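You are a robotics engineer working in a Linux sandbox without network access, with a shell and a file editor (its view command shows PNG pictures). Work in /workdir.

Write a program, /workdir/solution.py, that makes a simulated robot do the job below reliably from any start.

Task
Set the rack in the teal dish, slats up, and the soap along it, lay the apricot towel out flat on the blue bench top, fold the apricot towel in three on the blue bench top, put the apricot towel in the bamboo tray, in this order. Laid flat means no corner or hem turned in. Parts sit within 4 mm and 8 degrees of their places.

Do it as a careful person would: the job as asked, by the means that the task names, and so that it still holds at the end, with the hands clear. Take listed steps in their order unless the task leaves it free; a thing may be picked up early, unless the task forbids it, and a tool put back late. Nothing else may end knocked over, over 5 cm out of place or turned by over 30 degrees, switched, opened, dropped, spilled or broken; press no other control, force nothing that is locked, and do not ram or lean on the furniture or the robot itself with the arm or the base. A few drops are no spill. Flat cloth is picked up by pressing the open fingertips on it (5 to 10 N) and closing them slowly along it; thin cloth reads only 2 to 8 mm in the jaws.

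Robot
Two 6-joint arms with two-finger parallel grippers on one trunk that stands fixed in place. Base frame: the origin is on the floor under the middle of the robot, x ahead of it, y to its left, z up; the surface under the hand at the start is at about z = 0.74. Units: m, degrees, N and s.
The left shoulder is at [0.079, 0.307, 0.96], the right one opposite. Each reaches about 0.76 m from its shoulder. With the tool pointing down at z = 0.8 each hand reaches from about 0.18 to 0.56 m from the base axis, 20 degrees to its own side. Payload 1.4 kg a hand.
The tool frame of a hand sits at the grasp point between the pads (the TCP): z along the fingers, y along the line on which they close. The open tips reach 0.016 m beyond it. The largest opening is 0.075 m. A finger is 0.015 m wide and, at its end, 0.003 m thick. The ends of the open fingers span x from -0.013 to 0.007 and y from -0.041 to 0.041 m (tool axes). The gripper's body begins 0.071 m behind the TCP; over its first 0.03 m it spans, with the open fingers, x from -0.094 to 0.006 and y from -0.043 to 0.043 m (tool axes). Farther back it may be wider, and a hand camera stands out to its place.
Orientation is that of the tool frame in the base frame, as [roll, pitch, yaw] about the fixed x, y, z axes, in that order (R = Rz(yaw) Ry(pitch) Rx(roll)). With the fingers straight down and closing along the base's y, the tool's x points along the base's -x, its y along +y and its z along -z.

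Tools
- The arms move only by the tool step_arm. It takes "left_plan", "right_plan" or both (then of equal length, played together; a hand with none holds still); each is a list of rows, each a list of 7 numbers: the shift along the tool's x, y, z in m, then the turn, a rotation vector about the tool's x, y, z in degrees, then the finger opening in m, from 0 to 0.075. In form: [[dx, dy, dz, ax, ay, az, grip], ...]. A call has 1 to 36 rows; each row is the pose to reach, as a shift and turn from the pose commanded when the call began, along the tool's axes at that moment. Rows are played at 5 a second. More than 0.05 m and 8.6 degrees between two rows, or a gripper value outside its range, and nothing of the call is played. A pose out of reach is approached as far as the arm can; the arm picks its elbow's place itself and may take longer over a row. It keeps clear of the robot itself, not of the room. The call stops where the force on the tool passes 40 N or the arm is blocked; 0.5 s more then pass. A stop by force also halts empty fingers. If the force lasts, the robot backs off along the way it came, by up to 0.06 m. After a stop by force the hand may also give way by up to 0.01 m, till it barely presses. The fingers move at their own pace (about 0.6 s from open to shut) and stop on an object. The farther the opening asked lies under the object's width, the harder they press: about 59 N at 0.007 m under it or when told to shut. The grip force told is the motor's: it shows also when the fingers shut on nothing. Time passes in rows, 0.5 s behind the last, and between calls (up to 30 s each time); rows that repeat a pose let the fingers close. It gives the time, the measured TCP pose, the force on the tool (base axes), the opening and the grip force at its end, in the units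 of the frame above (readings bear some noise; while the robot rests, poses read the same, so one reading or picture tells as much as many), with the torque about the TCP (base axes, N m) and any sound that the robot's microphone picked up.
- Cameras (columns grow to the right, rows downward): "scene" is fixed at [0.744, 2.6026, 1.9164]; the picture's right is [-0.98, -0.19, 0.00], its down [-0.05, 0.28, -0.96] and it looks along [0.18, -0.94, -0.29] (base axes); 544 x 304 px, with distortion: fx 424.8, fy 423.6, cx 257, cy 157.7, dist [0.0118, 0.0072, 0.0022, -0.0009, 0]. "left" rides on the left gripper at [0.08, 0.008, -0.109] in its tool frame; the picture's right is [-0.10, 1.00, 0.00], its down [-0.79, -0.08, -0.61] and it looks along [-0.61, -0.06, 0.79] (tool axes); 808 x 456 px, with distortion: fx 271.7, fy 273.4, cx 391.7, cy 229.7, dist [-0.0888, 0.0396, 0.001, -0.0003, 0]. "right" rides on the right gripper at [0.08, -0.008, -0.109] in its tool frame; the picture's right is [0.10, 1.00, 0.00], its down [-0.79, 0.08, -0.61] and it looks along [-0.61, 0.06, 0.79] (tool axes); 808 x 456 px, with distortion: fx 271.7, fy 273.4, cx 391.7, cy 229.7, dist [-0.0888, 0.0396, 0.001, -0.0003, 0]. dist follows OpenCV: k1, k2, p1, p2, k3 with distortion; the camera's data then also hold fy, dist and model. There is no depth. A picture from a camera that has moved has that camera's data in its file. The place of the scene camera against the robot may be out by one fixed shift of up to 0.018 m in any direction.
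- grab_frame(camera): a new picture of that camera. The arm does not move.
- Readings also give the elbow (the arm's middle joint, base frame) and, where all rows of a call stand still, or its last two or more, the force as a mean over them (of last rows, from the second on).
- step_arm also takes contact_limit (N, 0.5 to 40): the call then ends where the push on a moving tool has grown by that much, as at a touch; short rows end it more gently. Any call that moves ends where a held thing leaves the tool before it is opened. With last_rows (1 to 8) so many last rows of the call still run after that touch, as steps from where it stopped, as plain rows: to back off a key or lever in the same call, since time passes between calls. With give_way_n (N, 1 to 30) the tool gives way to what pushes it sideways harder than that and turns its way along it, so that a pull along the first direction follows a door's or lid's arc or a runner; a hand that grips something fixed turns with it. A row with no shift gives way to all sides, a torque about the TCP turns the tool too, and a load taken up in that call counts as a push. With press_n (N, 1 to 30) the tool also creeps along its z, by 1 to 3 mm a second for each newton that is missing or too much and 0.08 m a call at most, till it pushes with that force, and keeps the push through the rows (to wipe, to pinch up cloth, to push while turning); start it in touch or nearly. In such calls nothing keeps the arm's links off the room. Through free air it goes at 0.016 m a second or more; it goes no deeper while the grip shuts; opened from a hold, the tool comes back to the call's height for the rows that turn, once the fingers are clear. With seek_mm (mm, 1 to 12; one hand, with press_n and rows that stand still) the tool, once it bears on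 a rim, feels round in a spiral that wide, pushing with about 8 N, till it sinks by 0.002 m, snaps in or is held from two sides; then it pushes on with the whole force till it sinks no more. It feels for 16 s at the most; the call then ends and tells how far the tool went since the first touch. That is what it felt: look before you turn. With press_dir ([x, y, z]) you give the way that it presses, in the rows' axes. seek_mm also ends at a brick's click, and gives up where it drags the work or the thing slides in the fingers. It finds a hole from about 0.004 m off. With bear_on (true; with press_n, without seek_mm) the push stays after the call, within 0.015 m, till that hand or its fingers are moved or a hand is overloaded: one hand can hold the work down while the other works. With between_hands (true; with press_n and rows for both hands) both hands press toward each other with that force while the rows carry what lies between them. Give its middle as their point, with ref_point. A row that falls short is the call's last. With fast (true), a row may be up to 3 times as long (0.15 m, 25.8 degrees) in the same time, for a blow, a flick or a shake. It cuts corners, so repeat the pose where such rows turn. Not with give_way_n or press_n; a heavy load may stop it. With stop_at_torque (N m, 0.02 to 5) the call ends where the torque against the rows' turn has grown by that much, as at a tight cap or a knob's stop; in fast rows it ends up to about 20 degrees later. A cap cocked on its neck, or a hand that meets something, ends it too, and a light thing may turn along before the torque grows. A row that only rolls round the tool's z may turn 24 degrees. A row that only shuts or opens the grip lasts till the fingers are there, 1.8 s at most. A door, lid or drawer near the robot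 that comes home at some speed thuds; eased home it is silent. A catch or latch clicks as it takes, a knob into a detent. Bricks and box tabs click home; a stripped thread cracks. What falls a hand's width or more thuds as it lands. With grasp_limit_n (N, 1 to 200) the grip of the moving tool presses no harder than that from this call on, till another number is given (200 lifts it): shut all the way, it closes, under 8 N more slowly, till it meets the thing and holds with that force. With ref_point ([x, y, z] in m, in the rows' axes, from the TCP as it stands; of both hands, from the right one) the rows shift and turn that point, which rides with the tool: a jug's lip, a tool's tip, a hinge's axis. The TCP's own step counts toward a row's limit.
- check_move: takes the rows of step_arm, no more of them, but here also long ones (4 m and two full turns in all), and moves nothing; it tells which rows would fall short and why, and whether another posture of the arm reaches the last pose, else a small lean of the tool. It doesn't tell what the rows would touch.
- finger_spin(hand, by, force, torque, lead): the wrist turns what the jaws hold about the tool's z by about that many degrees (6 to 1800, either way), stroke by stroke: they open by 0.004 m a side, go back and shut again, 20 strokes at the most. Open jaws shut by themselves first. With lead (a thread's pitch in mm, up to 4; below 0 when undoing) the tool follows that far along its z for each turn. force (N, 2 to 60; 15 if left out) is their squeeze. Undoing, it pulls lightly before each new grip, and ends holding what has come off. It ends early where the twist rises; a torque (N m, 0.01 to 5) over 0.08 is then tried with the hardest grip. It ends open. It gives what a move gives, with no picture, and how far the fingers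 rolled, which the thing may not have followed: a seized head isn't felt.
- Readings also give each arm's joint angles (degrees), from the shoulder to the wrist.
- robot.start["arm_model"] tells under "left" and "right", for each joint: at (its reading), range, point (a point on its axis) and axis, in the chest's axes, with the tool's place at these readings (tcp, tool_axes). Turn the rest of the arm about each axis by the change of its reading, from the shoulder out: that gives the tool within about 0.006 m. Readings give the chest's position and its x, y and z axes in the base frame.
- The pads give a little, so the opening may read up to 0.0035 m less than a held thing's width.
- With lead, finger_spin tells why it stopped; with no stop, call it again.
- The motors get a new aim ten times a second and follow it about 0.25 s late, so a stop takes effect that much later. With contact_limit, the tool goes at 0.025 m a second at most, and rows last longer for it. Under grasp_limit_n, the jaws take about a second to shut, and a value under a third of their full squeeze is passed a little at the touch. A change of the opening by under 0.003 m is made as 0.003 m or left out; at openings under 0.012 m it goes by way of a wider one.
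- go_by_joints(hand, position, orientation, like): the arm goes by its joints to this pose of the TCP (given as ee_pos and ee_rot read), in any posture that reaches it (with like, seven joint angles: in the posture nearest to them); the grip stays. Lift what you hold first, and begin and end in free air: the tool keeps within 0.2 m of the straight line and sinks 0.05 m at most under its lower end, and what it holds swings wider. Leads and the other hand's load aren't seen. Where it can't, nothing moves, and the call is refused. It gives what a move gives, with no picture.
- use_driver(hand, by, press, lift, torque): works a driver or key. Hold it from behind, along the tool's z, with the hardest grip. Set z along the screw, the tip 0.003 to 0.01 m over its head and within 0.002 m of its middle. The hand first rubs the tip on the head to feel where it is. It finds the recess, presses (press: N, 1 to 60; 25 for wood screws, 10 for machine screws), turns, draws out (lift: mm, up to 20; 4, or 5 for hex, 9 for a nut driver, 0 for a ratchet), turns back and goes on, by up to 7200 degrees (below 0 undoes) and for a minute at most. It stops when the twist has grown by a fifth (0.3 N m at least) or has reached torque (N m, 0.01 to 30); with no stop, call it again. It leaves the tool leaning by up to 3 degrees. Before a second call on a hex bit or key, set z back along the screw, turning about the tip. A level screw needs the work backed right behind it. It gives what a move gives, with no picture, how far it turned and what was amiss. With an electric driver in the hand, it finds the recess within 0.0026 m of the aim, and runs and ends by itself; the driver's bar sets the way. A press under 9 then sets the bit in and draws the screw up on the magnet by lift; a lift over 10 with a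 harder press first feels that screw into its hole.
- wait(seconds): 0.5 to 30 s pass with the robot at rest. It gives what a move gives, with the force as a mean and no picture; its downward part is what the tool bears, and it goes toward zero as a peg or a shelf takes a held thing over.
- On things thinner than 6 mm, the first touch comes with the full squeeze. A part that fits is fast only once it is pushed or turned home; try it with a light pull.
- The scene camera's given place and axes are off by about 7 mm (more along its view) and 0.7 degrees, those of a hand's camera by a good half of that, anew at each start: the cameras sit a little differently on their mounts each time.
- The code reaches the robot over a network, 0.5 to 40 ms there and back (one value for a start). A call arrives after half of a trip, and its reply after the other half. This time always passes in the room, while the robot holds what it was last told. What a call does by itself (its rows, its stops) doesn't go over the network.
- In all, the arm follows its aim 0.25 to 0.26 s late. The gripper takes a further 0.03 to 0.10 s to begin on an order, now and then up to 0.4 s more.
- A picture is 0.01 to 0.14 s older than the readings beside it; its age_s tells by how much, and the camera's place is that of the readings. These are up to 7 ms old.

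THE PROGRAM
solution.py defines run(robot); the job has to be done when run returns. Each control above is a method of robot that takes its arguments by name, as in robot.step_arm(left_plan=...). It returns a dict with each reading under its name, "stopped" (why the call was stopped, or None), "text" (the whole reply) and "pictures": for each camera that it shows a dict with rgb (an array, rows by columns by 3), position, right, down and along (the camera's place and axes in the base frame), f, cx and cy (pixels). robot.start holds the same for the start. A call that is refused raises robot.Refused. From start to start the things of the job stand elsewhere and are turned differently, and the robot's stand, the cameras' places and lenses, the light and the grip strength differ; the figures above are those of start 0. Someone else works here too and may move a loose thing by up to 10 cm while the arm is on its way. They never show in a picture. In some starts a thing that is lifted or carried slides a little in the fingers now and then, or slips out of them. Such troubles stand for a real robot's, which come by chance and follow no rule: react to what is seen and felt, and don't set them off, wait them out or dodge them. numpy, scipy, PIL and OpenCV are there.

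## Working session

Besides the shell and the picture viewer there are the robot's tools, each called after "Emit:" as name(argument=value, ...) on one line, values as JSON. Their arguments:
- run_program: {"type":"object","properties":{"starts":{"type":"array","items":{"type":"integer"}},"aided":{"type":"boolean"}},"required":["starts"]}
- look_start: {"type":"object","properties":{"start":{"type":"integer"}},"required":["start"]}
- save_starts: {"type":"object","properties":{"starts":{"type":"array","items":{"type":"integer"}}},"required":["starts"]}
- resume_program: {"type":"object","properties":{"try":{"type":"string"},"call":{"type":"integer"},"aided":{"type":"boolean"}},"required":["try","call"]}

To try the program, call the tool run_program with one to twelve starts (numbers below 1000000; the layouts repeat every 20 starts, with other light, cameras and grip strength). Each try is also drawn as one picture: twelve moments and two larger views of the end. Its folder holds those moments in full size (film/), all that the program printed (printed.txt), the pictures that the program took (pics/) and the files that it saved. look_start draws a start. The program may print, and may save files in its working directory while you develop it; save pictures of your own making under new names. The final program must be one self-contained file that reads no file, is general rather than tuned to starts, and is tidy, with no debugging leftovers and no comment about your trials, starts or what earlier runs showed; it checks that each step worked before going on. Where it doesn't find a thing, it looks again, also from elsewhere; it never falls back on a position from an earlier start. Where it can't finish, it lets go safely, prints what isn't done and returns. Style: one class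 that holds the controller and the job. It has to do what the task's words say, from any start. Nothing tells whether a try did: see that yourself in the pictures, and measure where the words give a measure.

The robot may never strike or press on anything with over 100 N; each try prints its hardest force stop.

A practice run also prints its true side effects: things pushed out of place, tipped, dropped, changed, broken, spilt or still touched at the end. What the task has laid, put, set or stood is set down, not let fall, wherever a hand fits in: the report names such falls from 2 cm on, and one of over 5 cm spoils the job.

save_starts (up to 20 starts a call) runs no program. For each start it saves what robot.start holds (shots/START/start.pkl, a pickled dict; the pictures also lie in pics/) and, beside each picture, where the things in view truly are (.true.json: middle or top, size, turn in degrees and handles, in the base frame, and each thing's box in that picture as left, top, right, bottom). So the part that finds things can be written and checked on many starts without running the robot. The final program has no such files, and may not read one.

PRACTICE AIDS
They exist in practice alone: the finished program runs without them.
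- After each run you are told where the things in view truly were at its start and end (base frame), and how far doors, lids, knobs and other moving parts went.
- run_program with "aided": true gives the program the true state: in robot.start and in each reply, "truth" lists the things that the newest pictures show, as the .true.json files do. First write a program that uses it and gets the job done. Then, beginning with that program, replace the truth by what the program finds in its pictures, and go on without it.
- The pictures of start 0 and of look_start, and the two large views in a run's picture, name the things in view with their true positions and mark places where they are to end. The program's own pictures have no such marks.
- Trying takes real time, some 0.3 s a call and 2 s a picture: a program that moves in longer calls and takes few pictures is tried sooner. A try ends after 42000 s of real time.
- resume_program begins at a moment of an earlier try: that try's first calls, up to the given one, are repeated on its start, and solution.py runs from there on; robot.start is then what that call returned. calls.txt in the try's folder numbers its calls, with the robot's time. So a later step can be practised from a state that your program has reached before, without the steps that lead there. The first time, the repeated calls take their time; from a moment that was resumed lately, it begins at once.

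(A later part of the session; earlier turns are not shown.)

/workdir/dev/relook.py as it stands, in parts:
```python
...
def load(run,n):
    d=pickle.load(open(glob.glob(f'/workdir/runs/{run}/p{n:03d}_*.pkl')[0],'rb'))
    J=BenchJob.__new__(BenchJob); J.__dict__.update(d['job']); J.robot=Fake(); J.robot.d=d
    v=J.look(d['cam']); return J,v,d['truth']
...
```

```bash
cd /workdir/dev; cat part2_vision.py part3_parts.py
```

```text
    # ------------------------------------------------------------------ pictures

    @staticmethod
    def picture_axes(picture):
        u, _, vt = np.linalg.svd(np.array([picture["right"], picture["down"], picture["along"]], float).T)
        return u @ vt

    @staticmethod
    def sample(image, pixels):
        pixels = np.asarray(pixels, np.float32)
        values = cv2.remap(image, pixels.reshape(len(pixels), -1, 2), None, cv2.INTER_LINEAR,
                           borderMode=cv2.BORDER_REPLICATE)
        return values.reshape(pixels.shape[:-1] + image.shape[2:])

    @staticmethod
    def rays(view, pixels):
        """Directions (x, y, 1) in the camera's frame, by the lens figures as told."""
        picture = view.picture
        if not len(pixels):
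            return np.zeros((0, 3))
        matrix = np.array([[picture["f"], 0, picture["cx"]], [0, picture["fy"], picture["cy"]], [0, 0, 1.0]])
        flat = cv2.undistortPointsIter(np.asarray(pixels, float).reshape(-1, 1, 2), matrix,
                                       np.asarray(picture["dist"], float), None, None, (3, 25, 1e-6)).reshape(-1, 2)
        return np.c_[flat, np.ones(len(flat))]

    def aim(self, view, arm, play):
        """Set the view's tool and camera pose and lens correction from an arm model."""
        shift, axes = self.mount[view.hand]
        view.tool = self.forward(view.hand, view.q + arm[:6] + play)
        view.place = view.tool[0] + view.tool[1] @ (shift + arm[6:9] / 1000)
        view.axes = view.tool[1] @ axes @ turn(arm[9:12])
        view.scale = np.array([1 + arm[12] / 100] * 2 + [1.0])
        view.shift = np.r_[arm[13:15] / view.picture["f"], 0.0]

    @staticmethod
    def project(view, points):
        """Pixels of points in the base frame; points out of view land far outside the picture."""
        picture = view.picture
        local = (np.atleast_2d(points) - view.place) @ view.axes
        depth = np.maximum(local[:, 2], 0.4 * np.hypot(local[:, 0], local[:, 1]) + 1e-6)
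        x, y, _ = ((local / depth[:, None] - view.shift) / view.scale).T
        k1, k2, p1, p2, k3 = picture["dist"]
        r2 = x * x + y * y
        radial = 1 + r2 * (k1 + r2 * (k2 + r2 * k3))
        return np.c_[picture["f"] * (x * radial + 2 * p1 * x * y + p2 * (r2 + 2 * x * x)) + picture["cx"],
                     picture["fy"] * (y * radial + p1 * (r2 + 2 * y * y) + 2 * p2 * x * y) + picture["cy"]]

    def cast(self, view, pixels, height=0.0):
        """Where pixels meet the level at a height over the bench top."""
        way = (self.rays(view, pixels) * view.scale + view.shift) @ view.axes.T
        return view.place + way * ((TOP + height - view.place[2]) / np.minimum(way[:, 2], -1e-3))[:, None]

    def over_bench(self, points, margin=0.0):
        place, axes = self.thing("bench")
        return (np.abs((np.atleast_2d(points) - place) @ axes)[:, :2] < np.array(SIZE["bench"][:2]) / 2 + margin).all(1)

    def sort_colours(self, view):
        """Take the picture's colours relative to the bench's, and mark what has which colour."""
        smooth = cv2.GaussianBlur(view.picture["rgb"].astype(np.float32), (0, 0), 0.8) + 6.0
        rows, columns = np.indices(smooth.shape[:2], dtype=np.float32)
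        outward = ((columns - view.picture["cx"]) ** 2 + (rows - view.picture["cy"]) ** 2) / 400.0 ** 2
        grid = np.s_[4::8, 4::8]
        ground = self.cast(view, np.c_[columns[grid].ravel(), rows[grid].ravel()])
        if "bench" in self.found:
            inner = self.over_bench(ground, -0.03)
        else:
            inner = (np.abs(ground[:, 0] - 0.58) < 0.22) & (np.abs(ground[:, 1] - 0.1) < 0.4)
        logs, far = np.log(smooth[grid].reshape(-1, 3)), outward[grid].ravel()
        tint = logs[:, [0, 2]] - logs[:, 1:2]
        colour = self.bench_colour.get(view.hand)
        level = np.log(150.0)
        if inner.sum() > 30:
            inner &= (logs[:, 1] > np.percentile(logs[inner, 1], 90) - 0.7)
            if colour is None:
                colour = np.array([np.median(tint[inner], axis=0), [0.0, 0.0]])
            basis = np.c_[np.ones(len(far)), far]
            for spread in (0.1, 0.07, 0.06):
                near = inner & (np.abs(tint - basis @ colour) < spread).all(1)
                unclipped = near & (logs.max(1) < np.log(252.0))
                a = basis[unclipped]
                colour = colour + np.linalg.solve(a.T @ a + 30 * np.eye(2), a.T @ (tint[unclipped] - a @ colour))
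            if near.sum() > 30:
                level = np.median(logs[near, 1])
                self.bench_colour[view.hand] = colour
        if colour is None:
            raise RuntimeError("the bench is not in view")
        tints = np.exp(colour[0] + outward[..., None] * colour[1]).astype(np.float32)
        view.relative = smooth / (np.float32(np.exp(level)) * np.dstack([tints[..., 0], np.ones_like(rows), tints[..., 1]]))
        r, g, b = np.moveaxis(view.relative, 2, 0)
        red, blue = np.log(r / g), np.log(b / g)
        glare = (smooth[..., 2] > 252) & (smooth[..., 0] < smooth[..., 1] + 2) & (smooth[..., 1] > 215)
        view.dark = view.relative.max(2) < 0.45
        view.mask = {
            "bench": ((red < 0.09) & (red > -0.15) & (np.abs(blue) < 0.09) & (g > 0.35)) | glare,
            "dish": (red < -0.17) & (blue < -0.02) & (g > 0.16),
            "soap": (red > 0.11) & (blue > -0.045) & (red + 2.2 * blue > 0.09) & (r > 0.5) & ~glare,
            "wood": (red > 0.2) & (blue < -0.22) & (red < 0.3 - 0.35 * blue) & (red > -0.42 * blue) & (g > 0.25),
            "towel": (red > 0.42) & (blue < -0.27) & (red > 0.3 - 0.35 * blue) & (blue < -0.42 * red) & (r > 0.2),
        }
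        view.mask["rack"] = view.mask["tray"] = view.mask["wood"]
        view.contrast = {"bench": g + b - r, "dish": g - r, "soap": r + b - 2 * g, "rack": r - b, "tray": r - b,
                         "towel": r - b}

    def outline(self, view, name, region, beside):
        """Rays through the region's outline, at the places where the mask beside lies outside it."""
        contours, _ = cv2.findContours(region, cv2.RETR_EXTERNAL, cv2.CHAIN_APPROX_NONE)
        if not contours:
            return np.zeros((0, 3))
        pixels = np.vstack(contours)[:, 0].astype(np.float32)
        if name != "bench":
            filled = cv2.fillConvexPoly(np.zeros_like(region), cv2.convexHull(pixels.astype(np.int32)), 1)
            if name == "rack":
                core = cv2.erode(filled, np.ones((5, 5), np.uint8))
                pixels = pixels[core[pixels[:, 1].astype(int), pixels[:, 0].astype(int)] == 0]
                region = filled
        pixels = pixels[(pixels > 4).all(1) & (pixels < np.array(region.shape[::-1]) - 5).all(1)]
        pixels = pixels[::6 if name in ("bench", "tray") else max(2, len(pixels) // 130)]
        if len(pixels) < 4:
            return np.zeros((0, 3))
        soft = cv2.blur(region.astype(np.float32), (7, 7))
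        normal = np.stack([self.sample(soft, pixels - d) - self.sample(soft, pixels + d) for d in 2 * np.eye(2)], 1)
        normal /= np.linalg.norm(normal, axis=1, keepdims=True) + 1e-9
        steps = np.arange(-4.0, 4.1, 0.5)
        profile = self.sample(view.contrast[name], pixels[:, None] + normal[:, None] * steps[:, None])
        fall = profile[:, :-2] - profile[:, 2:]
        fall = np.maximum(fall - 0.45 * fall.max(1, keepdims=True), 0) + 1e-9
        if name == "dish":
            fall *= np.cumsum(fall[:, ::-1], 1)[:, ::-1] < 0.8 * fall.sum(1, keepdims=True) + fall
        offset = (fall * steps[1:-1]).sum(1) / fall.sum(1)
        keep = (np.abs(offset) < 2.9) & (self.sample(beside.astype(np.float32), pixels + 5 * normal) > 0.5)
        return self.rays(view, (pixels + normal * offset[:, None])[keep])

    def fingertips(self, view):
        """Once for each hand: rays through both fingertips, with the points in the tool frame that they show."""
        opening, found, shifts = self.width(view.hand), [], []
        if opening < 0.06 or view.hand in self.tips_known:
            return []
        for side in (-1, 1):
            point = np.array([0.006, side * (opening / 2 + 0.0017), TIP[2]])
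            u, v = self.project(view, view.tool[0] + view.tool[1] @ point)[0].round().astype(int)
            window = np.s_[v - 28:v + 36, u - 30:u + 30]
            patch = cv2.resize(view.relative[window].max(2), None, fx=4, fy=4)
            behind, finger = np.percentile(patch, 75), np.percentile(patch, 4)
            _, labels = cv2.connectedComponents((patch < (behind + finger) / 2).astype(np.uint8))
            if behind < 2 * finger or not labels[-1].any():
                continue
            ys, xs = np.nonzero(labels == np.bincount(labels[-1][labels[-1] > 0]).argmax())
            top = ys.min()
            if not 8 < top < len(patch) - 45 or not 11 < np.ptp(xs[ys == top + 40]) / 4 < 17:
                continue
            pixel = [u - 30 + xs[ys == top + 8].mean() / 4 - 0.375, v - 28 + top / 4 - 0.5]
            if view.mask["bench"][int(pixel[1]) - 8:int(pixel[1]) - 4, int(pixel[0]) - 5:int(pixel[0]) + 6].all():
                found.append((self.rays(view, [pixel])[0], point))
                shifts.append(np.subtract(pixel, (u, v)))
        if len(found) < 2 or np.linalg.norm(shifts[0] - shifts[1]) > 10:
            return []
        self.tips_known.add(view.hand)
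        return found

    # ------------------------------------------------------------------ fitting outlines

    def thing(self, name, values=None):
        """Pose of a thing that stands on the bench."""
        x, y, yaw = self.state[SLOT[name]] if values is None else values
        return np.array([x / 1000, y / 1000, TOP]), rot(2, yaw)

    @staticmethod
    def pair(view, name, pose, rays, gate):
        """Pair outline rays with the nearest edges of the thing's shape; drop those over gate pixels off."""
        local = (SHAPE[name] @ pose[1].T + pose[0] - view.place) @ view.axes
        true = rays * view.scale + view.shift
        if name == "bench":
            x, y, _ = (view.place - pose[0]) @ pose[1]
            near, right, left = (int(v) for v in (x > SHAPE[name][0, 0], y > SHAPE[name][0, 1], y < SHAPE[name][2, 1]))
            edges = np.array([(near, 2 + near), (right, 4 + right), (2 + left, 6 + left), (5, 7)])
            a, b = local[edges[:, 0]], local[edges[:, 1]]
            normal = np.cross(a, b)
            off = np.abs(true @ normal.T) / np.hypot(normal[:, 0], normal[:, 1])
            off[(true @ np.cross(normal, a).T < 0) | (true @ np.cross(b, normal).T < 0)] = 9.0
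            nearest, off = off.argmin(1), off.min(1)
        else:
            flat = local[:, :2] / np.maximum(local[:, 2:], 0.01)
            hull = cv2.convexHull(flat.astype(np.float32), returnPoints=False)[:, 0]
            edges = np.c_[hull, np.roll(hull, -1)]
            along = flat[edges[:, 1]] - flat[edges[:, 0]]
            normal = along[:, ::-1] * [1, -1] / (np.linalg.norm(along, axis=1, keepdims=True) + 1e-9)
            off = true[:, :2] @ normal.T - (normal * flat[edges[:, 0]]).sum(1)
            nearest, off = off.argmax(1), np.abs(off.max(1))
        keep = off * view.picture["f"] < gate
        return rays[keep], edges[nearest[keep]]

    @staticmethod
    def misfit(view, name, pose, rays, edges):
        """Pixel distances of paired rays from their edges."""
        local = (SHAPE[name] @ pose[1].T + pose[0] - view.place) @ view.axes
        a, b = local[edges[:, 0]], local[edges[:, 1]]
        normal = a[:, [1, 2, 0]] * b[:, [2, 0, 1]] - a[:, [2, 0, 1]] * b[:, [1, 2, 0]]
        return ((normal * (rays * view.scale + view.shift)).sum(1) * view.picture["f"]
                / (np.hypot(normal[:, 0], normal[:, 1]) + 1e-12))

    def fit(self, view, name, rays, start, spread, gates=(60, 30, 15, 8, 5, 3, 3)):
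        """Fit a thing's pose to its outline; spread: how far (mm, degrees) it may move along and about its axes."""
        spread = np.asarray(spread, float)
        free, change = np.flatnonzero(spread), np.zeros(6)

        def pose(c):
            return start[0] + start[1] @ c[:3] / 1000, start[1] @ turn(c[3:])

        information = np.diag(spread[free] ** -2.0)
        for gate in gates:
            paired = self.pair(view, name, pose(change), rays, gate)
            error = self.misfit(view, name, pose(change), *paired)
            slope = np.stack([(self.misfit(view, name, pose(change + 0.05 * np.eye(6)[i]), *paired) - error) / 0.05
                              for i in free], 1)
            weighted = slope.T / (4.0 + (6.0 * error / gate) ** 2)
            information = weighted @ slope + np.diag(spread[free] ** -2.0)
            change[free] -= np.linalg.solve(information, weighted @ error + change[free] / spread[free] ** 2)
        doubt = np.zeros(6)
        doubt[free] = np.sqrt(np.diag(np.linalg.inv(information)))
        return SimpleNamespace(pose=pose(change), rays=rays, doubt=doubt,
                               agreeing=len(self.pair(view, name, pose(change), rays, 3.0)[0]))

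    def patches(self, view, name):
        """The patches of a thing's colour that lie over the bench: (mask, middle, length, width)."""
        mask = cv2.morphologyEx(view.mask[name].astype(np.uint8), cv2.MORPH_OPEN, np.ones((2, 2), np.uint8))
        gap = {"rack": 7, "dish": 41}.get(name, 1)
        joined = cv2.dilate(mask, np.ones((gap, gap), np.uint8))
        _, labels, stats, middles = cv2.connectedComponentsWithStats(joined)
        found = []
        for i in 1 + np.argsort(-stats[1:, 4])[:10]:
            region = ((labels == i) & (mask > 0)).astype(np.uint8)
            if region.sum() < 120 or not self.over_bench(self.cast(view, middles[i:i + 1], 0.02), 0.01)[0]:
                continue
            ground = self.cast(view, cv2.convexHull(cv2.findNonZero(region))[:, 0], 0.7 * SIZE[name][2])
            middle, sides, _ = cv2.minAreaRect(ground[:, :2].astype(np.float32))
            found.append((region, np.array(middle), max(sides), min(sides)))
        return found

    def search(self, view, name, height=0.0, beside=None):
        """Find a thing that stands at a height over the bench, wherever it is in the picture."""
        length, width, _ = SIZE[name]
        best = None
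        for region, middle, long_side, short_side in self.patches(view, name):
            if not (0.7 * length < long_side < 1.15 * length + 0.04 and 0.5 * width < short_side < 1.15 * width + 0.04):
                continue
            rays = self.outline(view, name, region, view.mask["bench"] if beside is None else beside)
            if len(rays) < 20:
                continue
            for yaw in (0, 45, 90, 135):
                match = self.fit(view, name, rays, (at(middle, height), rot(2, yaw)), [60, 60, 6, 0, 0, 40])
                sure = match.doubt[:2].max() < 3 and match.doubt[5] < 3
                if sure and match.agreeing > max(0.8 * len(rays), best.agreeing if best else 0):
                    best = match
        return best

    def track(self, view, name, pose, spread, beside=None, margin=14):
< truncated lines 257-324 >
...   doubt = covariance[jump[name], jump[name]] + np.eye(3)
                    if name in self.found and z[jump[name]] @ np.linalg.solve(doubt, z[jump[name]]) < 12:
                        jump_spread[name] = np.array([0.6, 0.6, 0.5])
        merge = np.eye(45, len(z))
        for name in loose:
            merge[SLOT[name], jump[name]] = np.eye(3)
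        view.state, view.play = merge @ z, z[45:51]
        self.aim(view, z[arm], view.play)
        return merge @ covariance @ merge.T

    def look(self, hand):
        """Take a picture, refine the model with it and note which things it shows."""
        picture = self.robot.grab_frame(camera=hand)["pictures"][hand]
        shift, axes = self.mount[hand]
        tool_axes = self.picture_axes(picture) @ axes.T
        view = SimpleNamespace(hand=hand, picture=picture, play=np.zeros(6),
                               q=self.inverse(hand, picture["position"] - tool_axes @ shift, tool_axes)[0])
        self.aim(view, self.state[SLOT[hand]], view.play)
        self.sort_colours(view)
        bench = cv2.morphologyEx(view.mask["bench"].astype(np.uint8), cv2.MORPH_OPEN, np.ones((3, 3), np.uint8))
        _, labels, stats, _ = cv2.connectedComponentsWithStats(bench)
        bench = ((stats[:, 4] > 1500)[labels] & (labels > 0)).astype(np.uint8)
        rays = self.outline(view, "bench", bench, ~(view.mask["towel"] | view.mask["wood"]))
        if "bench" not in self.found:
            self.place_bench(view, rays)
        seen, tips, view.state = {"bench": (rays, None)}, self.fingertips(view), self.state
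        joints = np.arange(6) + SLOT[hand].start
        self.covariance[joints, joints] += (0.3 * JOINT_PLAY) ** 2
        rough = self.covariance[joints, joints].sum() > 5
        self.adjust(view, seen, tips, (45, 45, 30, 20, 12, 8, 5) if rough else (14, 9, 5))
        for name in sorted(self.on_bench):
            match = None
            if name in self.found:
                match = self.track(view, name, self.thing(name, view.state[SLOT[name]]), [12, 12, 2, 0, 0, 6])
            if match is None or match.agreeing < 0.8 * len(match.rays):
                match = self.search(view, name) or match
            if match and unit(view.place - match.pose[0])[2] > 0.5:
                yaw, before = heading(match.pose[1][:, 0]), self.state[SLOT[name]][2]
                seen[name] = (match.rays, np.r_[match.pose[0][:2] * 1000, before + wrap(yaw - before, 180)])
        self.covariance = self.adjust(view, seen, tips, (10, 6, 4, 3, 3))
        self.state, self.play[hand] = view.state, view.play
        self.found |= set(seen)
        view.seen, view.evidence = set(seen), seen
        return view


    # ------------------------------------------------------------------ finding things

    def survey(self):
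        """Look over the bench from several postures, so that both arms are modelled."""
        for x, y, z, yaw in ((0.32, 0.22, 0.99, -10), (0.42, 0.27, 0.97, -75), (0.36, 0.16, 0.92, 20)):
            self.follow({hand: [(np.array([x, 0.04 + y * SIDE[hand], z]), facing(yaw * SIDE[hand]), OPEN)]
                         for hand in HANDS}, hold=1)
            for hand in HANDS:
                self.look(hand)

    def park(self, hands):
        """Take hands up and out of the way."""
        hands = [hand for hand in hands if np.linalg.norm(self.pose(hand)[0] - self.rest_pose(hand)[0]) > 0.03]
        if hands:
            self.rise(hands, 0.12)
            self.follow({hand: [(*self.rest_pose(hand), None)] for hand in hands})

    def lookouts(self, first):
        """Pictures of the bench from one place after another, beginning with the given hand."""
        for x, y, z, yaw, tilt in ((0.33, 0.13, 0.95, -10, 0), (0.42, 0.3, 0.98, -60, 10), (0.3, 0.3, 0.99, 15, 5),
                                   (0.5, 0.1, 0.98, -25, 25), (0.26, 0.05, 0.93, -30, 0), (0.55, 0.35, 0.98, 10, 25)):
            for hand in (first, OTHER[first]):
                self.park([OTHER[hand]])
                self.rise([hand], 0.12)
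                self.move(hand, np.array([x, y * SIDE[hand], z]), facing(yaw * SIDE[hand], tilt), hold=1)
                yield self.look(hand)

    def find(self, name, hand):
        """Look from place to place until a thing that stands on the bench is seen."""
        if not any(name in view.seen for view in self.lookouts(hand)):
            raise RuntimeError(f"the {name} is not to be seen")

    # ------------------------------------------------------------------ rack and soap

    def place_of(self, name):
        """Where a part belongs."""
        place, axes = self.thing("dish")
        return at(place + axes @ self.rack_offset * (0.7 if name == "soap" else 0.0), SEAT[name]), axes

    @staticmethod
    def grasp_pose(pose, flip, tilt, above=0.0):
        """TCP pose for taking a part by its long sides."""
        axes = facing(heading(pose[1][:, 0]) + flip, tilt)
        return pose[0] + [0, 0, GRASP_HEIGHT + above] - axes @ TIP, axes

    def plan_carry(self, source, target, hands=HANDS):
        """The hand, the flips at both ends and the tilt that best reach both poses, or None."""
        options = []
        for hand in hands:
            for tilt in (0, 8, -8, 16, 24, 32):
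                ends = [max((min(self.slack(hand, *self.grasp_pose(pose, flip, tilt, above)) for above in (0.0, 0.06)), flip)
                            for flip in (0, 180)) for pose in (source, target)]
                room = min(ends[0][0], ends[1][0])
                if room > 3:
                    options.append((min(room, 18) - 0.3 * abs(tilt), hand, ends[0][1], ends[1][1], tilt))
        return max(options)[1:] if options else None

    def halfway(self, source, target):
        """A free spot on the bench from which a part can be carried on, where no single carry does it."""
        others = [self.thing(name)[0] for name in self.on_bench - {"tray"}]
        near = self.thing("bench")[0][0] - SIZE["bench"][0] / 2
        spots = [(at((x, y), 0.0), rot(2, yaw)) for x in np.arange(near + 0.07, 0.62, 0.03)
                 for y in self.thing("bench")[0][1] + np.arange(-0.2, 0.16, 0.03) for yaw in (0, 45, 90, 135)]
        for spot in sorted(spots, key=lambda spot: np.linalg.norm(spot[0] - [0.4, 0.0, TOP])):
            if (all(np.linalg.norm(spot[0] - other) > 0.125 or np.linalg.norm(other - source[0]) < 0.01 for other in others)
                    and self.plan_carry(source, spot) and self.plan_carry(spot, target)):
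                return spot
        raise RuntimeError("a part is out of reach")

    def part_seen(self, view, name):
        """A part's pose in the picture: on the bench, or in or on the dish."""
        if name in view.seen:
            return self.thing(name)
        beside = view.mask["bench"] | view.mask["dish"] | (view.mask["wood"] & (name == "soap"))
        match = self.track(view, name, self.place_of(name), [12, 12, 4, 8, 8, 8], beside, margin=24)
        if match is None or match.agreeing < 0.75 * len(match.rays):
            match = self.search(view, name, SEAT[name], beside) or match
        if match is None or match.doubt[:2].max() > 2.5:
            return None
        return match.pose

    def pick(self, name, source, target):
        """Take a part up. Returns (hand, the part's pose in the tool frame), or None with empty hands."""
        opening = SIZE[name][1] + 0.016
        for _ in range(6):
            plan = self.plan_carry(source, target) or self.plan_carry(source, self.halfway(source, target))
            hand, flip, _, tilt = plan
            hover = self.grasp_pose(source, flip, tilt, 0.035)
            self.park([OTHER[hand]])
            if np.linalg.norm(self.pose(hand)[0] - hover[0]) > 0.02 or np.linalg.norm(turn_of(hover[1] @ self.pose(hand)[1].T)) > 12:
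                self.rise([hand], 0.08)
                self.move(hand, hover[0] + [0, 0, 0.04], hover[1], opening)
            self.move(hand, *hover, opening, pace=0.025, hold=1)
            seen = self.part_seen(self.look(hand), name)
            if seen is None:
                return None
            twist = wrap(heading(seen[1][:, 0]) - heading(source[1][:, 0]), 180)
            near = np.linalg.norm(seen[0] - source[0]) < 0.008 and abs(twist) < 8
            source = seen[0], rot(2, heading(source[1][:, 0]) + twist)
            if near:
                break
        else:
            return None
        grasp = self.grasp_pose(source, flip, tilt)
        self.settle(hand, *self.grasp_pose(source, flip, tilt, 0.016), 0.002, 3)
        if not self.move(hand, *grasp, pace=0.006, contact_limit=8):
            self.settle(hand, *grasp, 0.0008, 4)
        if abs(self.pose(hand)[0][2] - grasp[0][2]) < 0.003:
            self.set_grip([hand], 0.0, 6, grasp_limit_n=25)
            place, axes = self.pose(hand)
            inside = axes.T @ (source[0] + [0, 0, 0.012] - place) * [1, 0, 1] - axes.T @ [0, 0, 0.012]
            if self.holds(hand, name):
                self.on_bench.discard(name)
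                self.move(hand, place + [0, 0, TOP + CARRY_HEIGHT - source[0][2]], axes)
                return hand, (inside, grasp[1].T @ source[1])
        self.set_grip([hand], OPEN, 3)
        self.rise([hand], 0.08)
        return None

    def holds(self, hand, name):
        return -0.007 < self.width(hand) - SIZE[name][1] < 0.006

    def held_pose(self, view, name, held):
        """A held part's pose in the tool frame, corrected by the picture."""
        place, axes = view.tool
        beside = view.mask["bench"] | view.mask["dish"] | (view.mask["wood"] & (name == "soap"))
        match = self.track(view, name, (place + axes @ held[0], axes @ held[1]), [10, 2, 3, 1.5, 6, 2], beside, margin=30)
        return held if match is None else (axes.T @ (match.pose[0] - place), axes.T @ match.pose[1])

    def carry_pose(self, hand, held, target, above):
        """TCP pose that has the held part level, that high over the target."""
        poses = []
        for flip in (0, 180):
            axes = target[1] @ rot(2, flip) @ held[1].T
            poses.append((target[0] + [0, 0, above] - axes @ held[0], axes))
        return max(poses, key=lambda pose: self.slack(hand, *pose))

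    def put(self, hand, name, held, spot=None):
        """Carry the held part to its place, or to a spot on the bench, and set it down."""
        clear, low = (0.018 if name == "rack" else 0.01), 0.0015
        above, trims = clear, 0
        for attempt in range(14):
            target = spot or self.place_of(name)
            far = np.linalg.norm((self.tip(hand) - target[0])[:2]) > 0.018
            if far:
                above = clear
            goal = self.carry_pose(hand, held, target, TOP + CARRY_HEIGHT - target[0][2] if far else above)
            if self.slack(hand, *goal) < 0 and not spot:
                spot = self.halfway_in_hand(hand, held)
                continue
            if far:
                self.rise([hand], CARRY_HEIGHT + GRASP_HEIGHT)
                self.move(hand, *goal, pace=0.025, hold=1)
            else:
                self.settle(hand, *goal, *((0.0015, 2) if above == clear else (0.0008, 4)))
            if not self.holds(hand, name):
                break
            view = self.look(hand)
            held = self.held_pose(view, name, held)
            if not spot and "dish" not in view.seen:
                self.rise([hand], 0.09 + 0.005 * attempt)
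                self.look(hand)
                above = clear
                continue
            target = spot or self.place_of(name)
            off = self.carry_pose(hand, held, target, above)[0] - self.pose(hand)[0]
            if far or np.linalg.norm(off) > (0.004 if above == clear else 0.006):
                above = clear
            elif above == clear:
                self.settle(hand, *self.carry_pose(hand, held, target, clear - 0.003), 0.001, 4)
                self.settle(hand, *self.carry_pose(hand, held, target, 0.005), 0.0012, 2)
                if self.pose(hand)[0][2] < self.carry_pose(hand, held, target, 0.009)[0][2]:
                    above = low
            elif np.hypot(*off[:2]) < 0.0012 + 0.0003 * trims:
                break
            else:
                trims += 1
        else:
            self.move(hand, self.pose(hand)[0] - [0, 0, self.tip(hand)[2] - TOP - GRASP_HEIGHT], contact_limit=4)
        self.set_grip([hand], SIZE[name][1] + 0.01, 3)
        place = self.pose(hand)[0]
        self.follow({hand: [(place + [0, 0, 0.02], None, None), (place + [0, 0, 0.045], None, OPEN)]}, pace=0.012, hold=2)

    def halfway_in_hand(self, hand, held):
        """A free spot on the bench that the hand reaches with the part as it holds it."""
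        place, axes = self.pose(hand)
        others = [self.thing(name)[0] for name in self.on_bench]
        spots = [(at(place + rot(2, a)[:, 0] * r, 0.0), rot(2, heading((axes @ held[1])[:, 0])))
                 for r in (0.0, 0.04, 0.08, 0.12, 0.16) for a in range(0, 360, 30)]
        for spot in spots:
            if (self.over_bench(spot[0], -0.06)[0] and all(np.linalg.norm(spot[0] - other) > 0.115 for other in others)
                    and self.slack(hand, *self.carry_pose(hand, held, spot, 0.02)) > 3):
                return spot
        raise RuntimeError("no free spot for a part")

    def seat(self, name):
        """Bring a part to its place and check it there; again if it isn't well within the limits."""
        source, hand = (self.thing(name) if name in self.found else None), "right" if name == "rack" else "left"
        for attempt in range(8):
            if "dish" not in self.found:
                self.find("dish", hand)
            if source is None:
                source = next(filter(None, (self.part_seen(view, name) for view in self.lookouts(hand))), None)
            if source is None:
                raise RuntimeError(f"the {name} is not to be seen")
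            taken = self.pick(name, source, self.place_of(name))
            if taken:
                hand, held = taken
                direct = self.slack(hand, *self.carry_pose(hand, held, self.place_of(name), 0.02)) > 0
                self.put(hand, name, held, None if direct else self.halfway(source, self.place_of(name)))
            view = self.look(hand)
            source = self.part_seen(view, name) if taken else None
            if source is None or "dish" not in view.seen:
                continue
            place, axes = self.place_of(name)
            off = source[0] - place
            twist = wrap(heading(source[1][:, 0]) - heading(axes[:, 0]), 180)
            level = abs(off[2]) < 0.004 and source[1][2, 2] > np.cos(np.radians(5))
            if level and np.hypot(*off[:2]) < 0.0022 + 0.0003 * attempt and abs(twist) < 4.5:
                if name == "rack":
                    self.rack_offset = axes.T @ off * [1, 1, 0]
                return
        raise RuntimeError(f"the {name} would not sit in its place")
```

```bash
cd /workdir/dev; cat part4_cloth.py part9_tail.py harness.py g_common.py last.sh m_parts.py; cat m.py | tail -80
```

```text
    # ------------------------------------------------------------------ handling cloth

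    def obstacle_height(self, point, margin):
        """Height of what stands on the bench within a margin of a point."""
        height = 0.0
        for name, tall in (("dish", 0.052), ("tray", 0.02), ("basket", 0.036)):
            place, axes = self.thing(name)
            if (np.abs((point - place) @ axes)[:2] < np.array(SIZE[name][:2]) / 2 + margin).all():
                height = max(height, tall)
        return height

    def pinch_pose(self, hand, tip, along=None):
        """The easiest TCP pose with both fingertips level at a point, closing along a heading if it can."""
        radial, options = heading(tip - SHOULDER[hand]), []
        for yaw in radial + np.arange(-90, 91, 7.5):
            for tilt in np.arange(0, 43, 3):
                axes = facing(yaw, tilt)
                place = tip - axes @ TIP
                if min(self.slack(hand, place + [0, 0, up], axes) for up in (0.0, 0.04)) > 3:
                    camera = place + axes @ CAMERA_BODY
                    if camera[2] - TOP - self.obstacle_height(camera, 0.035) > 0.033:
                        miss = abs(wrap(yaw + 90 - along, 180)) if along is not None else 0.0
                        options.append((tilt + miss + 0.2 * abs(yaw - radial), place, axes))
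                    break
        return min(options, key=lambda option: option[0]) if options else None

    def air_pose(self, hand, tip, yaw=None, least=0.0):
        """TCP pose with the fingertips at a point, leaning no more than the reach needs."""
        yaw = heading(tip - SHOULDER[hand]) if yaw is None else yaw
        poses = [(tip - axes @ TIP, axes) for axes in (facing(yaw, tilt) for tilt in np.arange(least, 96, 2.5))]
        return next((pose for pose in poses if self.slack(hand, *pose) > 5), None) \
            or max(poses, key=lambda pose: self.slack(hand, *pose))

    def sweep(self, paths, speed=0.15, yaws=None, hold=0):
        """Lead the fingertips of one or both hands along equally many points each, starting and ending gently."""
        lines = {hand: np.array([self.tip(hand), *path]) for hand, path in paths.items()}
        marks = np.r_[0, np.cumsum(np.max([np.linalg.norm(np.diff(line, axis=0), axis=1) for line in lines.values()], 0) + 1e-6)]
        count = int(marks[-1] / speed * 5) + 5
        pace = np.minimum(1.0, np.minimum(np.arange(count) + 0.5, np.arange(count)[::-1] + 0.5) / 5)
        along = np.cumsum(pace) / pace.sum()
        rows = {}
        for hand, line in lines.items():
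            tips = np.stack([np.interp(along * marks[-1], marks, line[:, k]) for k in range(3)], 1)
            axes = self.pose(hand)[1]
            yaw0, tilt0 = heading(axes[:, 1]) - 90, np.degrees(np.arccos(np.clip(-axes[2, 2], -1, 1)))
            blend = np.minimum(1.0, along * marks[-1] / min(marks[-1], 0.15))
            rows[hand] = []
            for tip, part in zip(tips, blend):
                yaw = heading(tip - SHOULDER[hand]) if yaws is None else yaws[hand]
                pose = self.air_pose(hand, tip, yaw0 + wrap(yaw - yaw0) * part, tilt0 * (1 - part))
                rows[hand].append((*pose, self.grip[hand]))
            rows[hand] += rows[hand][-1:] * hold
        return self.play_rows(rows)

    def press(self, hands, openings, force):
        """Press the fingertips down while they go through these openings."""
        for hand in hands:
            down = [float(v) for v in -self.pose(hand)[1][2]]
            self.step(**{hand + "_plan": [[0.0] * 6 + [float(opening)] for opening in openings]},
                      press_n=force, press_dir=down, grasp_limit_n=200)
            self.grip[hand], self.lead[hand] = openings[-1], np.zeros(6)

    def pinch(self, hand, place, axes, opening=0.05, force=7):
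        """Pinch up the cloth under a TCP pose from just above it; tells whether there is cloth in the jaws."""
        self.move(hand, place - [0, 0, 0.012], axes, pace=0.01, contact_limit=6)
        self.press([hand], [opening] * 3, force)
        self.press([hand], [*np.arange(opening - 0.006, 0.0115, -0.006), 0.0], force)
        return self.has_cloth(hand)

    def has_cloth(self, hand):
        return self.width(hand) > 0.0012

def run(robot):
    BenchJob(robot).run()


# ======================= development harness (not part of the final program) =======================
import os, sys, pickle, time, traceback
sys.path.insert(0, '/workdir/dev')
import overlay
np.set_printoptions(precision=3, suppress=True, linewidth=200)
START = int(os.getcwd().split('start')[-1]) if 'start' in os.getcwd() else 0
LOG = open('log.txt', 'w', buffering=1)
def log(*a): print(*a, file=LOG)
class Spy:
    def __init__(s, robot, n=0):
        s.r = robot; s.start = robot.start; s.Refused = robot.Refused; s.n = n; s.job = None; s.truth = {}; s.t0 = time.time(); s.time = 0
        for t in robot.start.get('truth', []): s.truth[t['name']] = t
    def __getattr__(s, name):
        f = getattr(s.r, name)
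        def g(**k):
            s.save(); r = f(**k); s.n += 1; s.time = r.get('time_s', s.time)
            for t in r.get('truth', []): s.truth[t['name']] = t
            who = '<'.join(fr.name for fr in traceback.extract_stack()[-2:-7:-1] if fr.name not in ('step', 'follow', 'look', 'run', 'main', '<module>'))
            if name == 'step_arm':
                hs = [h for h in HANDS if h + '_plan' in k]; s.job.reading.update(r)
                log(s.n, '%.1f' % s.time, who, len(k[hs[0] + '_plan']), *[f"{h[0].upper()}{(s.job.tip(h) - [0, 0, TOP]).round(3)} w{r[h + '_gripper_width']:.4f} F{r[h + '_wrist_force']}" for h in hs], (r['stopped'] or '')[:60])
            return r
        return g
    def save(s):
        d = {k: v for k, v in s.job.__dict__.items() if k != 'robot'}
        d['reading'] = {k: v for k, v in d['reading'].items() if k not in ('pictures', 'text')}
        os.makedirs('st', exist_ok=True); pickle.dump(d, open(f'st/{s.n}.pkl', 'wb'))
class Dev(BenchJob):
    def look(s, hand):
        before = {k: pickle.loads(pickle.dumps(v)) for k, v in s.__dict__.items() if k not in ('robot', 'reading')}
        before['reading'] = {k: v for k, v in s.reading.items() if k not in ('pictures', 'text')}
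        v = super().look(hand); n = s.robot.n
        pickle.dump(dict(pic=v.picture, cam=hand, job=before, truth=dict(s.robot.truth)), open(f'p{n:03d}_{hand}.pkl', 'wb'))
        t = s.towel_truth()
        log(n, 'look', hand, sorted(v.seen - {'bench'}), *([t['own_corners'], t['lies_open']] if t and s.done[-1:] == ['soap'] or len(s.done) > 2 and t else []))
        return v
    def report(s, tag, name, pose):
        d = s.thing('dish'); e = pose[0] + pose[1][:, 2] * SIZE[name][2] / 2 - d[0] - [0, 0, .008]
        log('   ', tag, name, 'est', (e * 1e3).round(1), round(wrap(heading(pose[1][:, 0]) - heading(d[1][:, 0]), 180), 1), round(np.degrees(np.arccos(min(1, pose[1][2, 2])))), 'true', s.true_off(name, 'dish'))
    def held_pose(s, v, name, held):
        h = super().held_pose(v, name, held); s.report('held' if h is not held else 'NOT SEEN held', name, (v.tool[0] + v.tool[1] @ h[0], v.tool[1] @ h[1])); return h
    def part_seen(s, v, name):
        p = super().part_seen(v, name)
        if p is not None and np.linalg.norm(p[0] - s.thing('dish')[0]) < .05: s.report('seen', name, p)
        return p
    def shift(s):
        return np.r_[s.thing('dish')[0][:2] - s.robot.truth['teal soap dish']['centre'][:2], 0]
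    def corners(s): return np.array(s.towel_truth()['own_corners']) + s.shift()
    def say(s, tag):
        t = s.towel_truth(); log('  ##', tag, t['own_corners'], t['lies_open'], t['top_z'])
    def thing(s, name, values=None):
        if name == 'basket' and name not in SLOT:
            t = s.robot.truth['towel basket']; return at(np.array(t['centre']) + s.shift(), 0), rot(2, t['yaw'])
        return super().thing(name, values)
    def towel_truth(s): return s.robot.truth.get('apricot towel')
    def true_off(s, a, b):
        T = s.robot.truth; N = dict(dish='teal soap dish', rack='slatted soap rack', soap='lavender guest soap')
        if N[a] not in T or N[b] not in T: return None
        A, B = T[N[a]], T[N[b]]
        return '%s %d %d' % (((np.array(A['centre']) - B['centre']) * 1e3).round().astype(int), wrap(A['yaw'] - B['yaw'], 180), A['tilt'])
def begin(robot, resume=None):
    """resume=(try, call): take the job's state from that try"""
    spy = Spy(robot, resume[1] if resume else 0)
    if resume:
        J = Dev.__new__(Dev); J.__dict__.update(pickle.load(open(f'/workdir/runs/{resume[0]}/st/{resume[1]}.pkl', 'rb'))); J.robot = spy
    else:
        J = Dev(spy)
    spy.job = J
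    return J
def grab(J,h,pt,along=None,op=0.05,z=0.0,force=7):
    o=J.pinch_pose(h,at(pt,z),along); log('  pinch pose',h,pt,o and (round(heading(o[2][:,1])-90),round(np.degrees(np.arccos(-o[2][2,2])))))
    _,p,R=o
    J.rise([h],0.09); J.follow({h:[(p+[0,0,.08],R,op),(p+[0,0,.035],R,op)]},hold=1); J.look(h)
    ok=J.pinch(h,p,R,op,force); J.look(h); J.say('pinched %s %.4f'%(ok,J.width(h))); return ok
def done(J):
    J.robot.save(); t=J.towel_truth(); print(J.robot.n,'w',J.width('left'),J.width('right'),'real', round(time.time() - J.robot.t0))
#!/bin/bash
# last.sh [cols] [width] : log and picture sheet of the newest run
cd /workdir; d=$(ls -d runs/* | tail -1); echo $d
sed 's/play_rows<//; s/ look .*\] \[\[/ look [[/' $d/log.txt | grep -v '^[0-9]* look' | cut -c1-150; python3 dev/sheet.py $d ${1:-3} ${2:-560}
def run(robot):
    J = begin(robot)
    try:
        J.survey()
        J.seat('rack'); J.done.append('rack'); print('rack', J.robot.n, J.true_off('rack', 'dish'), J.rack_offset * 1e3)
        J.seat('soap'); J.done.append('soap'); print('soap', J.robot.n, J.true_off('soap', 'rack'), J.true_off('soap', 'dish'))
        J.park(HANDS)
    except RuntimeError as e:
        print('FAIL', e)
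    J.robot.save(); print('real', round(time.time() - J.robot.t0))
def grab(J,h,pt,along=None,op=0.05,z=0.0,force=7):
    o=J.pinch_pose(h,at(pt,z),along); log('  pinch pose',h,pt,o and (round(heading(o[2][:,1])-90),round(np.degrees(np.arccos(-o[2][2,2])))))
    _,p,R=o
    J.rise([h],0.09); J.follow({h:[(p+[0,0,.08],R,op),(p+[0,0,.035],R,op)]},hold=1); J.look(h)
    ok=J.pinch(h,p,R,op,force); J.look(h); J.say('pinched %s %.4f'%(ok,J.width(h))); return ok
def done(J):
    J.robot.save(); t=J.towel_truth(); print(J.robot.n,'w',J.width('left'),J.width('right'),'real', round(time.time() - J.robot.t0))
def run(robot):
    J = begin(robot,('010_start51',20))
    J.move('left',np.array([.36,.42,.97]),facing(-45,35),hold=1)
    J.sweep({'right':[at((.535,.13),.5),at((.535,.14),.45),at((.535,.03),.38),at((.535,-.1),.34)]},.1); J.say('laid')
    J.move('left',np.array([.5,.22,.9]),facing(-25,20),hold=1); J.look('left')
    K=J.corners(); u=unit((J.tip('right')-K[1])*[1,1,0])
    grab(J,'left',K[1]+u*.025,heading(u),.055)
    t=J.tip('left'); J.sweep({'left':[at(t,.05),at((.57,.27),.25)],'right':[J.tip('right'),at((.55,-.1),.42)]},.12); J.say('diag'); J.look('left'); J.look('right')
    done(J)
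```

```bash
cd /workdir/dev; sed -n 250,326p part2_vision.py; cat sheet.py relook.py; ls /workdir /workdir/runs /workdir/shots; nproc; free -g
```

```text
                match = self.fit(view, name, rays, (at(middle, height), rot(2, yaw)), [60, 60, 6, 0, 0, 40])
                sure = match.doubt[:2].max() < 3 and match.doubt[5] < 3
                if sure and match.agreeing > max(0.8 * len(rays), best.agreeing if best else 0):
                    best = match
        return best

    def track(self, view, name, pose, spread, beside=None, margin=14):
        """Find a thing near where it is expected, also if only part of it shows."""
        hull = cv2.convexHull(self.project(view, SHAPE[name] @ pose[1].T + pose[0]).clip(-2000, 3000).astype(np.int32))
        near = cv2.fillConvexPoly(np.zeros(view.dark.shape, np.uint8), hull, 1)
        near = cv2.dilate(near, np.ones((2 * margin + 1,) * 2, np.uint8))
        region = cv2.morphologyEx(view.mask[name].astype(np.uint8) & near, cv2.MORPH_OPEN, np.ones((2, 2), np.uint8))
        if region.sum() < 100:
            return None
        rays = self.outline(view, name, region, view.mask["bench"] if beside is None else beside)
        if len(rays) < 15:
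            return None
        match = self.fit(view, name, rays, pose, spread, (margin + 4, margin, 8, 5, 3, 3))
        return match if match.agreeing > max(14, 0.6 * len(rays)) else None

    def place_bench(self, view, rays):
        """A first guess of the bench's place, from its outline."""
        def score(x, y):
            pose = self.thing("bench", (x, y, 0.0))
            error = self.misfit(view, "bench", pose, *self.pair(view, "bench", pose, rays, 30))
            return (1 - (error / 30) ** 2).sum()

        guesses = [(x, y) for x in range(440, 801, 30) for y in range(-150, 401, 30)]
        self.state[SLOT["bench"]] = (*max(guesses, key=lambda guess: score(*guess)), 0.0)
        self.found.add("bench")

    def adjust(self, view, seen, tips, gates):
        """One Kalman update of the arm model and the things' places; seen: {name: (rays, guessed place)}.

        Each picture has its own joint play, and each thing may have jumped since the last one.
        """
        loose = [name for name in seen if name != "bench"]
        jump = {name: slice(51 + 3 * i, 54 + 3 * i) for i, name in enumerate(loose)}
        prior = np.r_[self.state, np.zeros(6 + 3 * len(loose))]
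        z = np.r_[view.state, view.play, np.zeros(3 * len(loose))]
        for name in loose:
            z[jump[name]] = seen[name][1] - z[SLOT[name]]
        jump_spread = {name: np.array([100.0, 100.0, 60.0]) for name in loose}
        known = np.linalg.inv(self.covariance)
        arm = SLOT[view.hand]

        def pose(v, name):
            return self.thing(name, v[SLOT[name]] + (v[jump[name]] if name in jump else 0.0))

        def errors(v, pairs):
            self.aim(view, v[arm], v[45:51])
            parts = [self.misfit(view, name, pose(v, name), *pairs[name]) for name in seen]
            for ray, point in tips:
                local = (view.tool[0] + view.tool[1] @ point - view.place) @ view.axes
                parts.append((local / local[2] - ray * view.scale - view.shift)[:2] * view.picture["f"])
            return np.concatenate(parts)

        for count, gate in enumerate(gates):
            self.aim(view, z[arm], z[45:51])
            pairs = {name: self.pair(view, name, pose(z, name), seen[name][0], gate) for name in seen}
            error = errors(z, pairs)
            slope = np.zeros((len(error), len(z)))
            for i in np.r_[(arm, *(SLOT[name] for name in seen))]:
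                slope[:, i] = (errors(z + 0.02 * (np.arange(len(z)) == i), pairs) - error) / 0.02
            slope[:, 45:51] = slope[:, arm][:, :6]
            for name in loose:
                slope[:, jump[name]] = slope[:, SLOT[name]]
            noise = np.concatenate([np.full(len(pairs[name][0]), max(EDGE_NOISE[name], gate / 1.5)) for name in seen])
            weight = np.r_[noise ** -2.0 / (1 + (2.5 * error[:len(noise)] / gate) ** 2), np.full(2 * len(tips), 3.0)]
            belief = block_diag(known, np.diag(np.concatenate([JOINT_PLAY, *jump_spread.values()]) ** -2.0))
            covariance = np.linalg.inv(belief + (slope.T * weight) @ slope)
            z = z - covariance @ (belief @ (z - prior) + (slope.T * weight) @ error)
            if count == len(gates) - 3:
                for name in loose:
                    doubt = covariance[jump[name], jump[name]] + np.eye(3)
                    if name in self.found and z[jump[name]] @ np.linalg.solve(doubt, z[jump[name]]) < 12:
                        jump_spread[name] = np.array([0.6, 0.6, 0.5])
import sys,glob,pickle,os
from PIL import Image,ImageDraw
# usage: sheet.py rundir cols width [pattern ...]
d=sys.argv[1]; cols=int(sys.argv[2]); w=int(sys.argv[3])
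fs=sum([sorted(glob.glob(f'{d}/{p}.pkl')) for p in (sys.argv[4:] or ['p*'])],[])
h=w*456//808
im=Image.new('RGB',(w*cols,h*((len(fs)+cols-1)//cols)))
for i,f in enumerate(fs):
    a=Image.fromarray(pickle.load(open(f,'rb'))['pic']['rgb']).resize((w,h),Image.LANCZOS).rotate(180)
    ImageDraw.Draw(a).text((3,3),os.path.basename(f)[:-4],fill=(255,255,0)); im.paste(a,(w*(i%cols),h*(i//cols)))
im.save('/tmp/z.png')
import pickle,glob,sys
sys.path.insert(0,'/workdir/dev')
from core import *
import overlay
np.set_printoptions(precision=1,suppress=True,linewidth=200)
class Fake:
    def grab_frame(s,camera): return {'pictures':{camera:s.d['pic']}}
def load(run,n):
    d=pickle.load(open(glob.glob(f'/workdir/runs/{run}/p{n:03d}_*.pkl')[0],'rb'))
    J=BenchJob.__new__(BenchJob); J.__dict__.update(d['job']); J.robot=Fake(); J.robot.d=d
    v=J.look(d['cam']); return J,v,d['truth']
def zoom(J,v,centre,items,half=110,K=4):
    u,w=J.project(v,centre)[0]; M=np.array([[K,0,-K*(u-half)+(K-1)/2],[0,K,-K*(w-half)+(K-1)/2]])
    im=cv2.warpAffine(v.picture['rgb'],M,(2*half*K,2*half*K),flags=cv2.INTER_CUBIC)
    P=lambda pts:J.project(v,pts)@M[:,:2].T+M[:,2]
    for name,pose,rays in items:
        if pose is not None:
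            h=cv2.convexHull((P(SHAPE[name]@pose[1].T+pose[0])*16).astype(np.int32)); cv2.polylines(im,[h],True,(255,255,0),1,cv2.LINE_AA,4)
        if rays is not None and len(rays):
            for p in P(v.place+(rays*v.scale+v.shift)@v.axes.T): cv2.circle(im,tuple(np.clip(p,-999,3000).round().astype(int).tolist()),2,(255,0,0),-1)
    return im[::-1,::-1]
/workdir:
dev
pics
runs
shots
solution.py
start0

/workdir/runs:
002_start0
003_start0
004_start11
004_start12
004_start3
004_start9
005_start0
006_start0
006_start16
006_start8
007_start0
007_start1
008_start0
008_start16
008_start8
009_start0
009_start11
009_start2
009_start8
010_start11
010_start31
010_start51
010_start71
011_start51
012_start51

/workdir/shots:
0
1
10
11
12
13
14
15
16
17
18
19
2
3
4
5
6
7
8
9
2
               total        used        free      shared  buff/cache   available
Mem:               3           0           3           0           0           3
Swap:              0           0           0
```

```bash
cd /workdir; ls shots/0/pics; cat shots/0/pics/*scene.true.json | head -150
```

```text
000_left.json
000_left.png
000_left.true.json
000_right.json
000_right.png
000_right.true.json
000_scene.json
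000_scene.png
000_scene.true.json
{"time_s": 0.0, "things": [{"name": "teal soap dish", "centre": [0.384, -0.089, 0.748], "size": [0.104, 0.064, 0.016], "yaw": 101.0, "tilt": 0, "foot_top_z": [0.74, 0.756], "box": [384, 211, 398, 219]}, {"name": "slatted soap rack", "centre": [0.335, -0.215, 0.751], "size": [0.09, 0.05, 0.022], "yaw": -17.0, "tilt": 0, "foot_top_z": [0.74, 0.762], "box": [389, 203, 404, 211]}, {"name": "lavender guest soap", "centre": [0.389, 0.048, 0.752], "size": [0.07, 0.044, 0.024], "yaw": -44.0, "tilt": 0, "foot_top_z": [0.74, 0.764], "box": [386, 219, 399, 227]}, {"name": "apricot towel", "centre": [0.417, -0.38, 0.76], "corners": [[0.322, -0.463, 0.747], [0.506, -0.472, 0.75], [0.511, -0.29, 0.747], [0.327, -0.283, 0.769]], "top_z": 0.796, "own_corners": [[0.327, -0.283, 0.769], [0.322, -0.463, 0.747], [0.497, -0.479, 0.782], [0.511, -0.29, 0.747]], "lies_open": 0.31, "box": [367, 188, 397, 202]}, {"name": "blue bench top", "top": [0.628, 0.07, 0.74], "size": [1.186, 0.69], "yaw": -90.0}, {"name": "guest tray", "top": [0.472, 0.482, 0.745], "size": [0.2, 0.32], "yaw": -92.0}, {"name": "towel basket", "centre": [0.419, -0.38, 0.757], "size": [0.2, 0.2, 0.035], "yaw": -92.0, "tilt": 0, "foot_top_z": [0.74, 0.775], "box": [367, 189, 398, 205]}, {"name": "bamboo tray", "centre": [0.472, 0.482, 0.75], "size": [0.21, 0.33, 0.02], "yaw": -92.0, "tilt": 0, "foot_top_z": [0.74, 0.76], "box": [353, 243, 421, 272]}]}
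```

View /workdir/start0/pics/000_right.png

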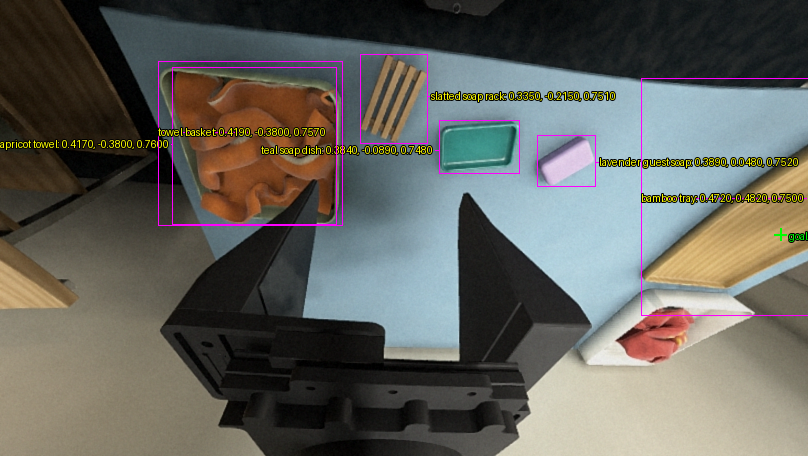

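```bash
cd /workdir; cat > /tmp/tab.py <<'E'
import json,numpy as np
for s in range(20):
    T={t['name']:t for t in json.load(open(f'shots/{s}/pics/000_scene.true.json'))['things']}
    d=T['teal soap dish'];b=T['towel basket'];t=T['bamboo tray'];be=T['blue bench top']
    a=np.radians(d['yaw']); hx=abs(np.cos(a))*.052+abs(np.sin(a))*.032; hy=abs(np.sin(a))*.052+abs(np.cos(a))*.032
    print(s,'xn %.3f by %.3f yaw %d'%(be['top'][0]-.345,be['top'][1],be['yaw']),'dish',d['centre'][:2],int(d['yaw']),'basket',b['centre'][:2],int(b['yaw']),'tray',t['centre'][:2],int(t['yaw']),'gap %.3f..%.3f = %.3f'%(d['centre'][1]+hy,t['centre'][1]-.105,t['centre'][1]-.105-d['centre'][1]-hy),'behind %.3f'%(d['centre'][0]+hx))
E
python3 /tmp/tab.py
```

```text
0 xn 0.283 by 0.070 yaw -90 dish [0.384, -0.089] 101 basket [0.419, -0.38] -92 tray [0.472, 0.482] -92 gap -0.032..0.377 = 0.409 behind 0.425
Traceback (most recent call last):
  File "/tmp/tab.py", line 4, in <module>
    d=T['teal soap dish'];b=T['towel basket'];t=T['bamboo tray'];be=T['blue bench top']
                                                ~^^^^^^^^^^^^^^^
KeyError: 'bamboo tray'
```

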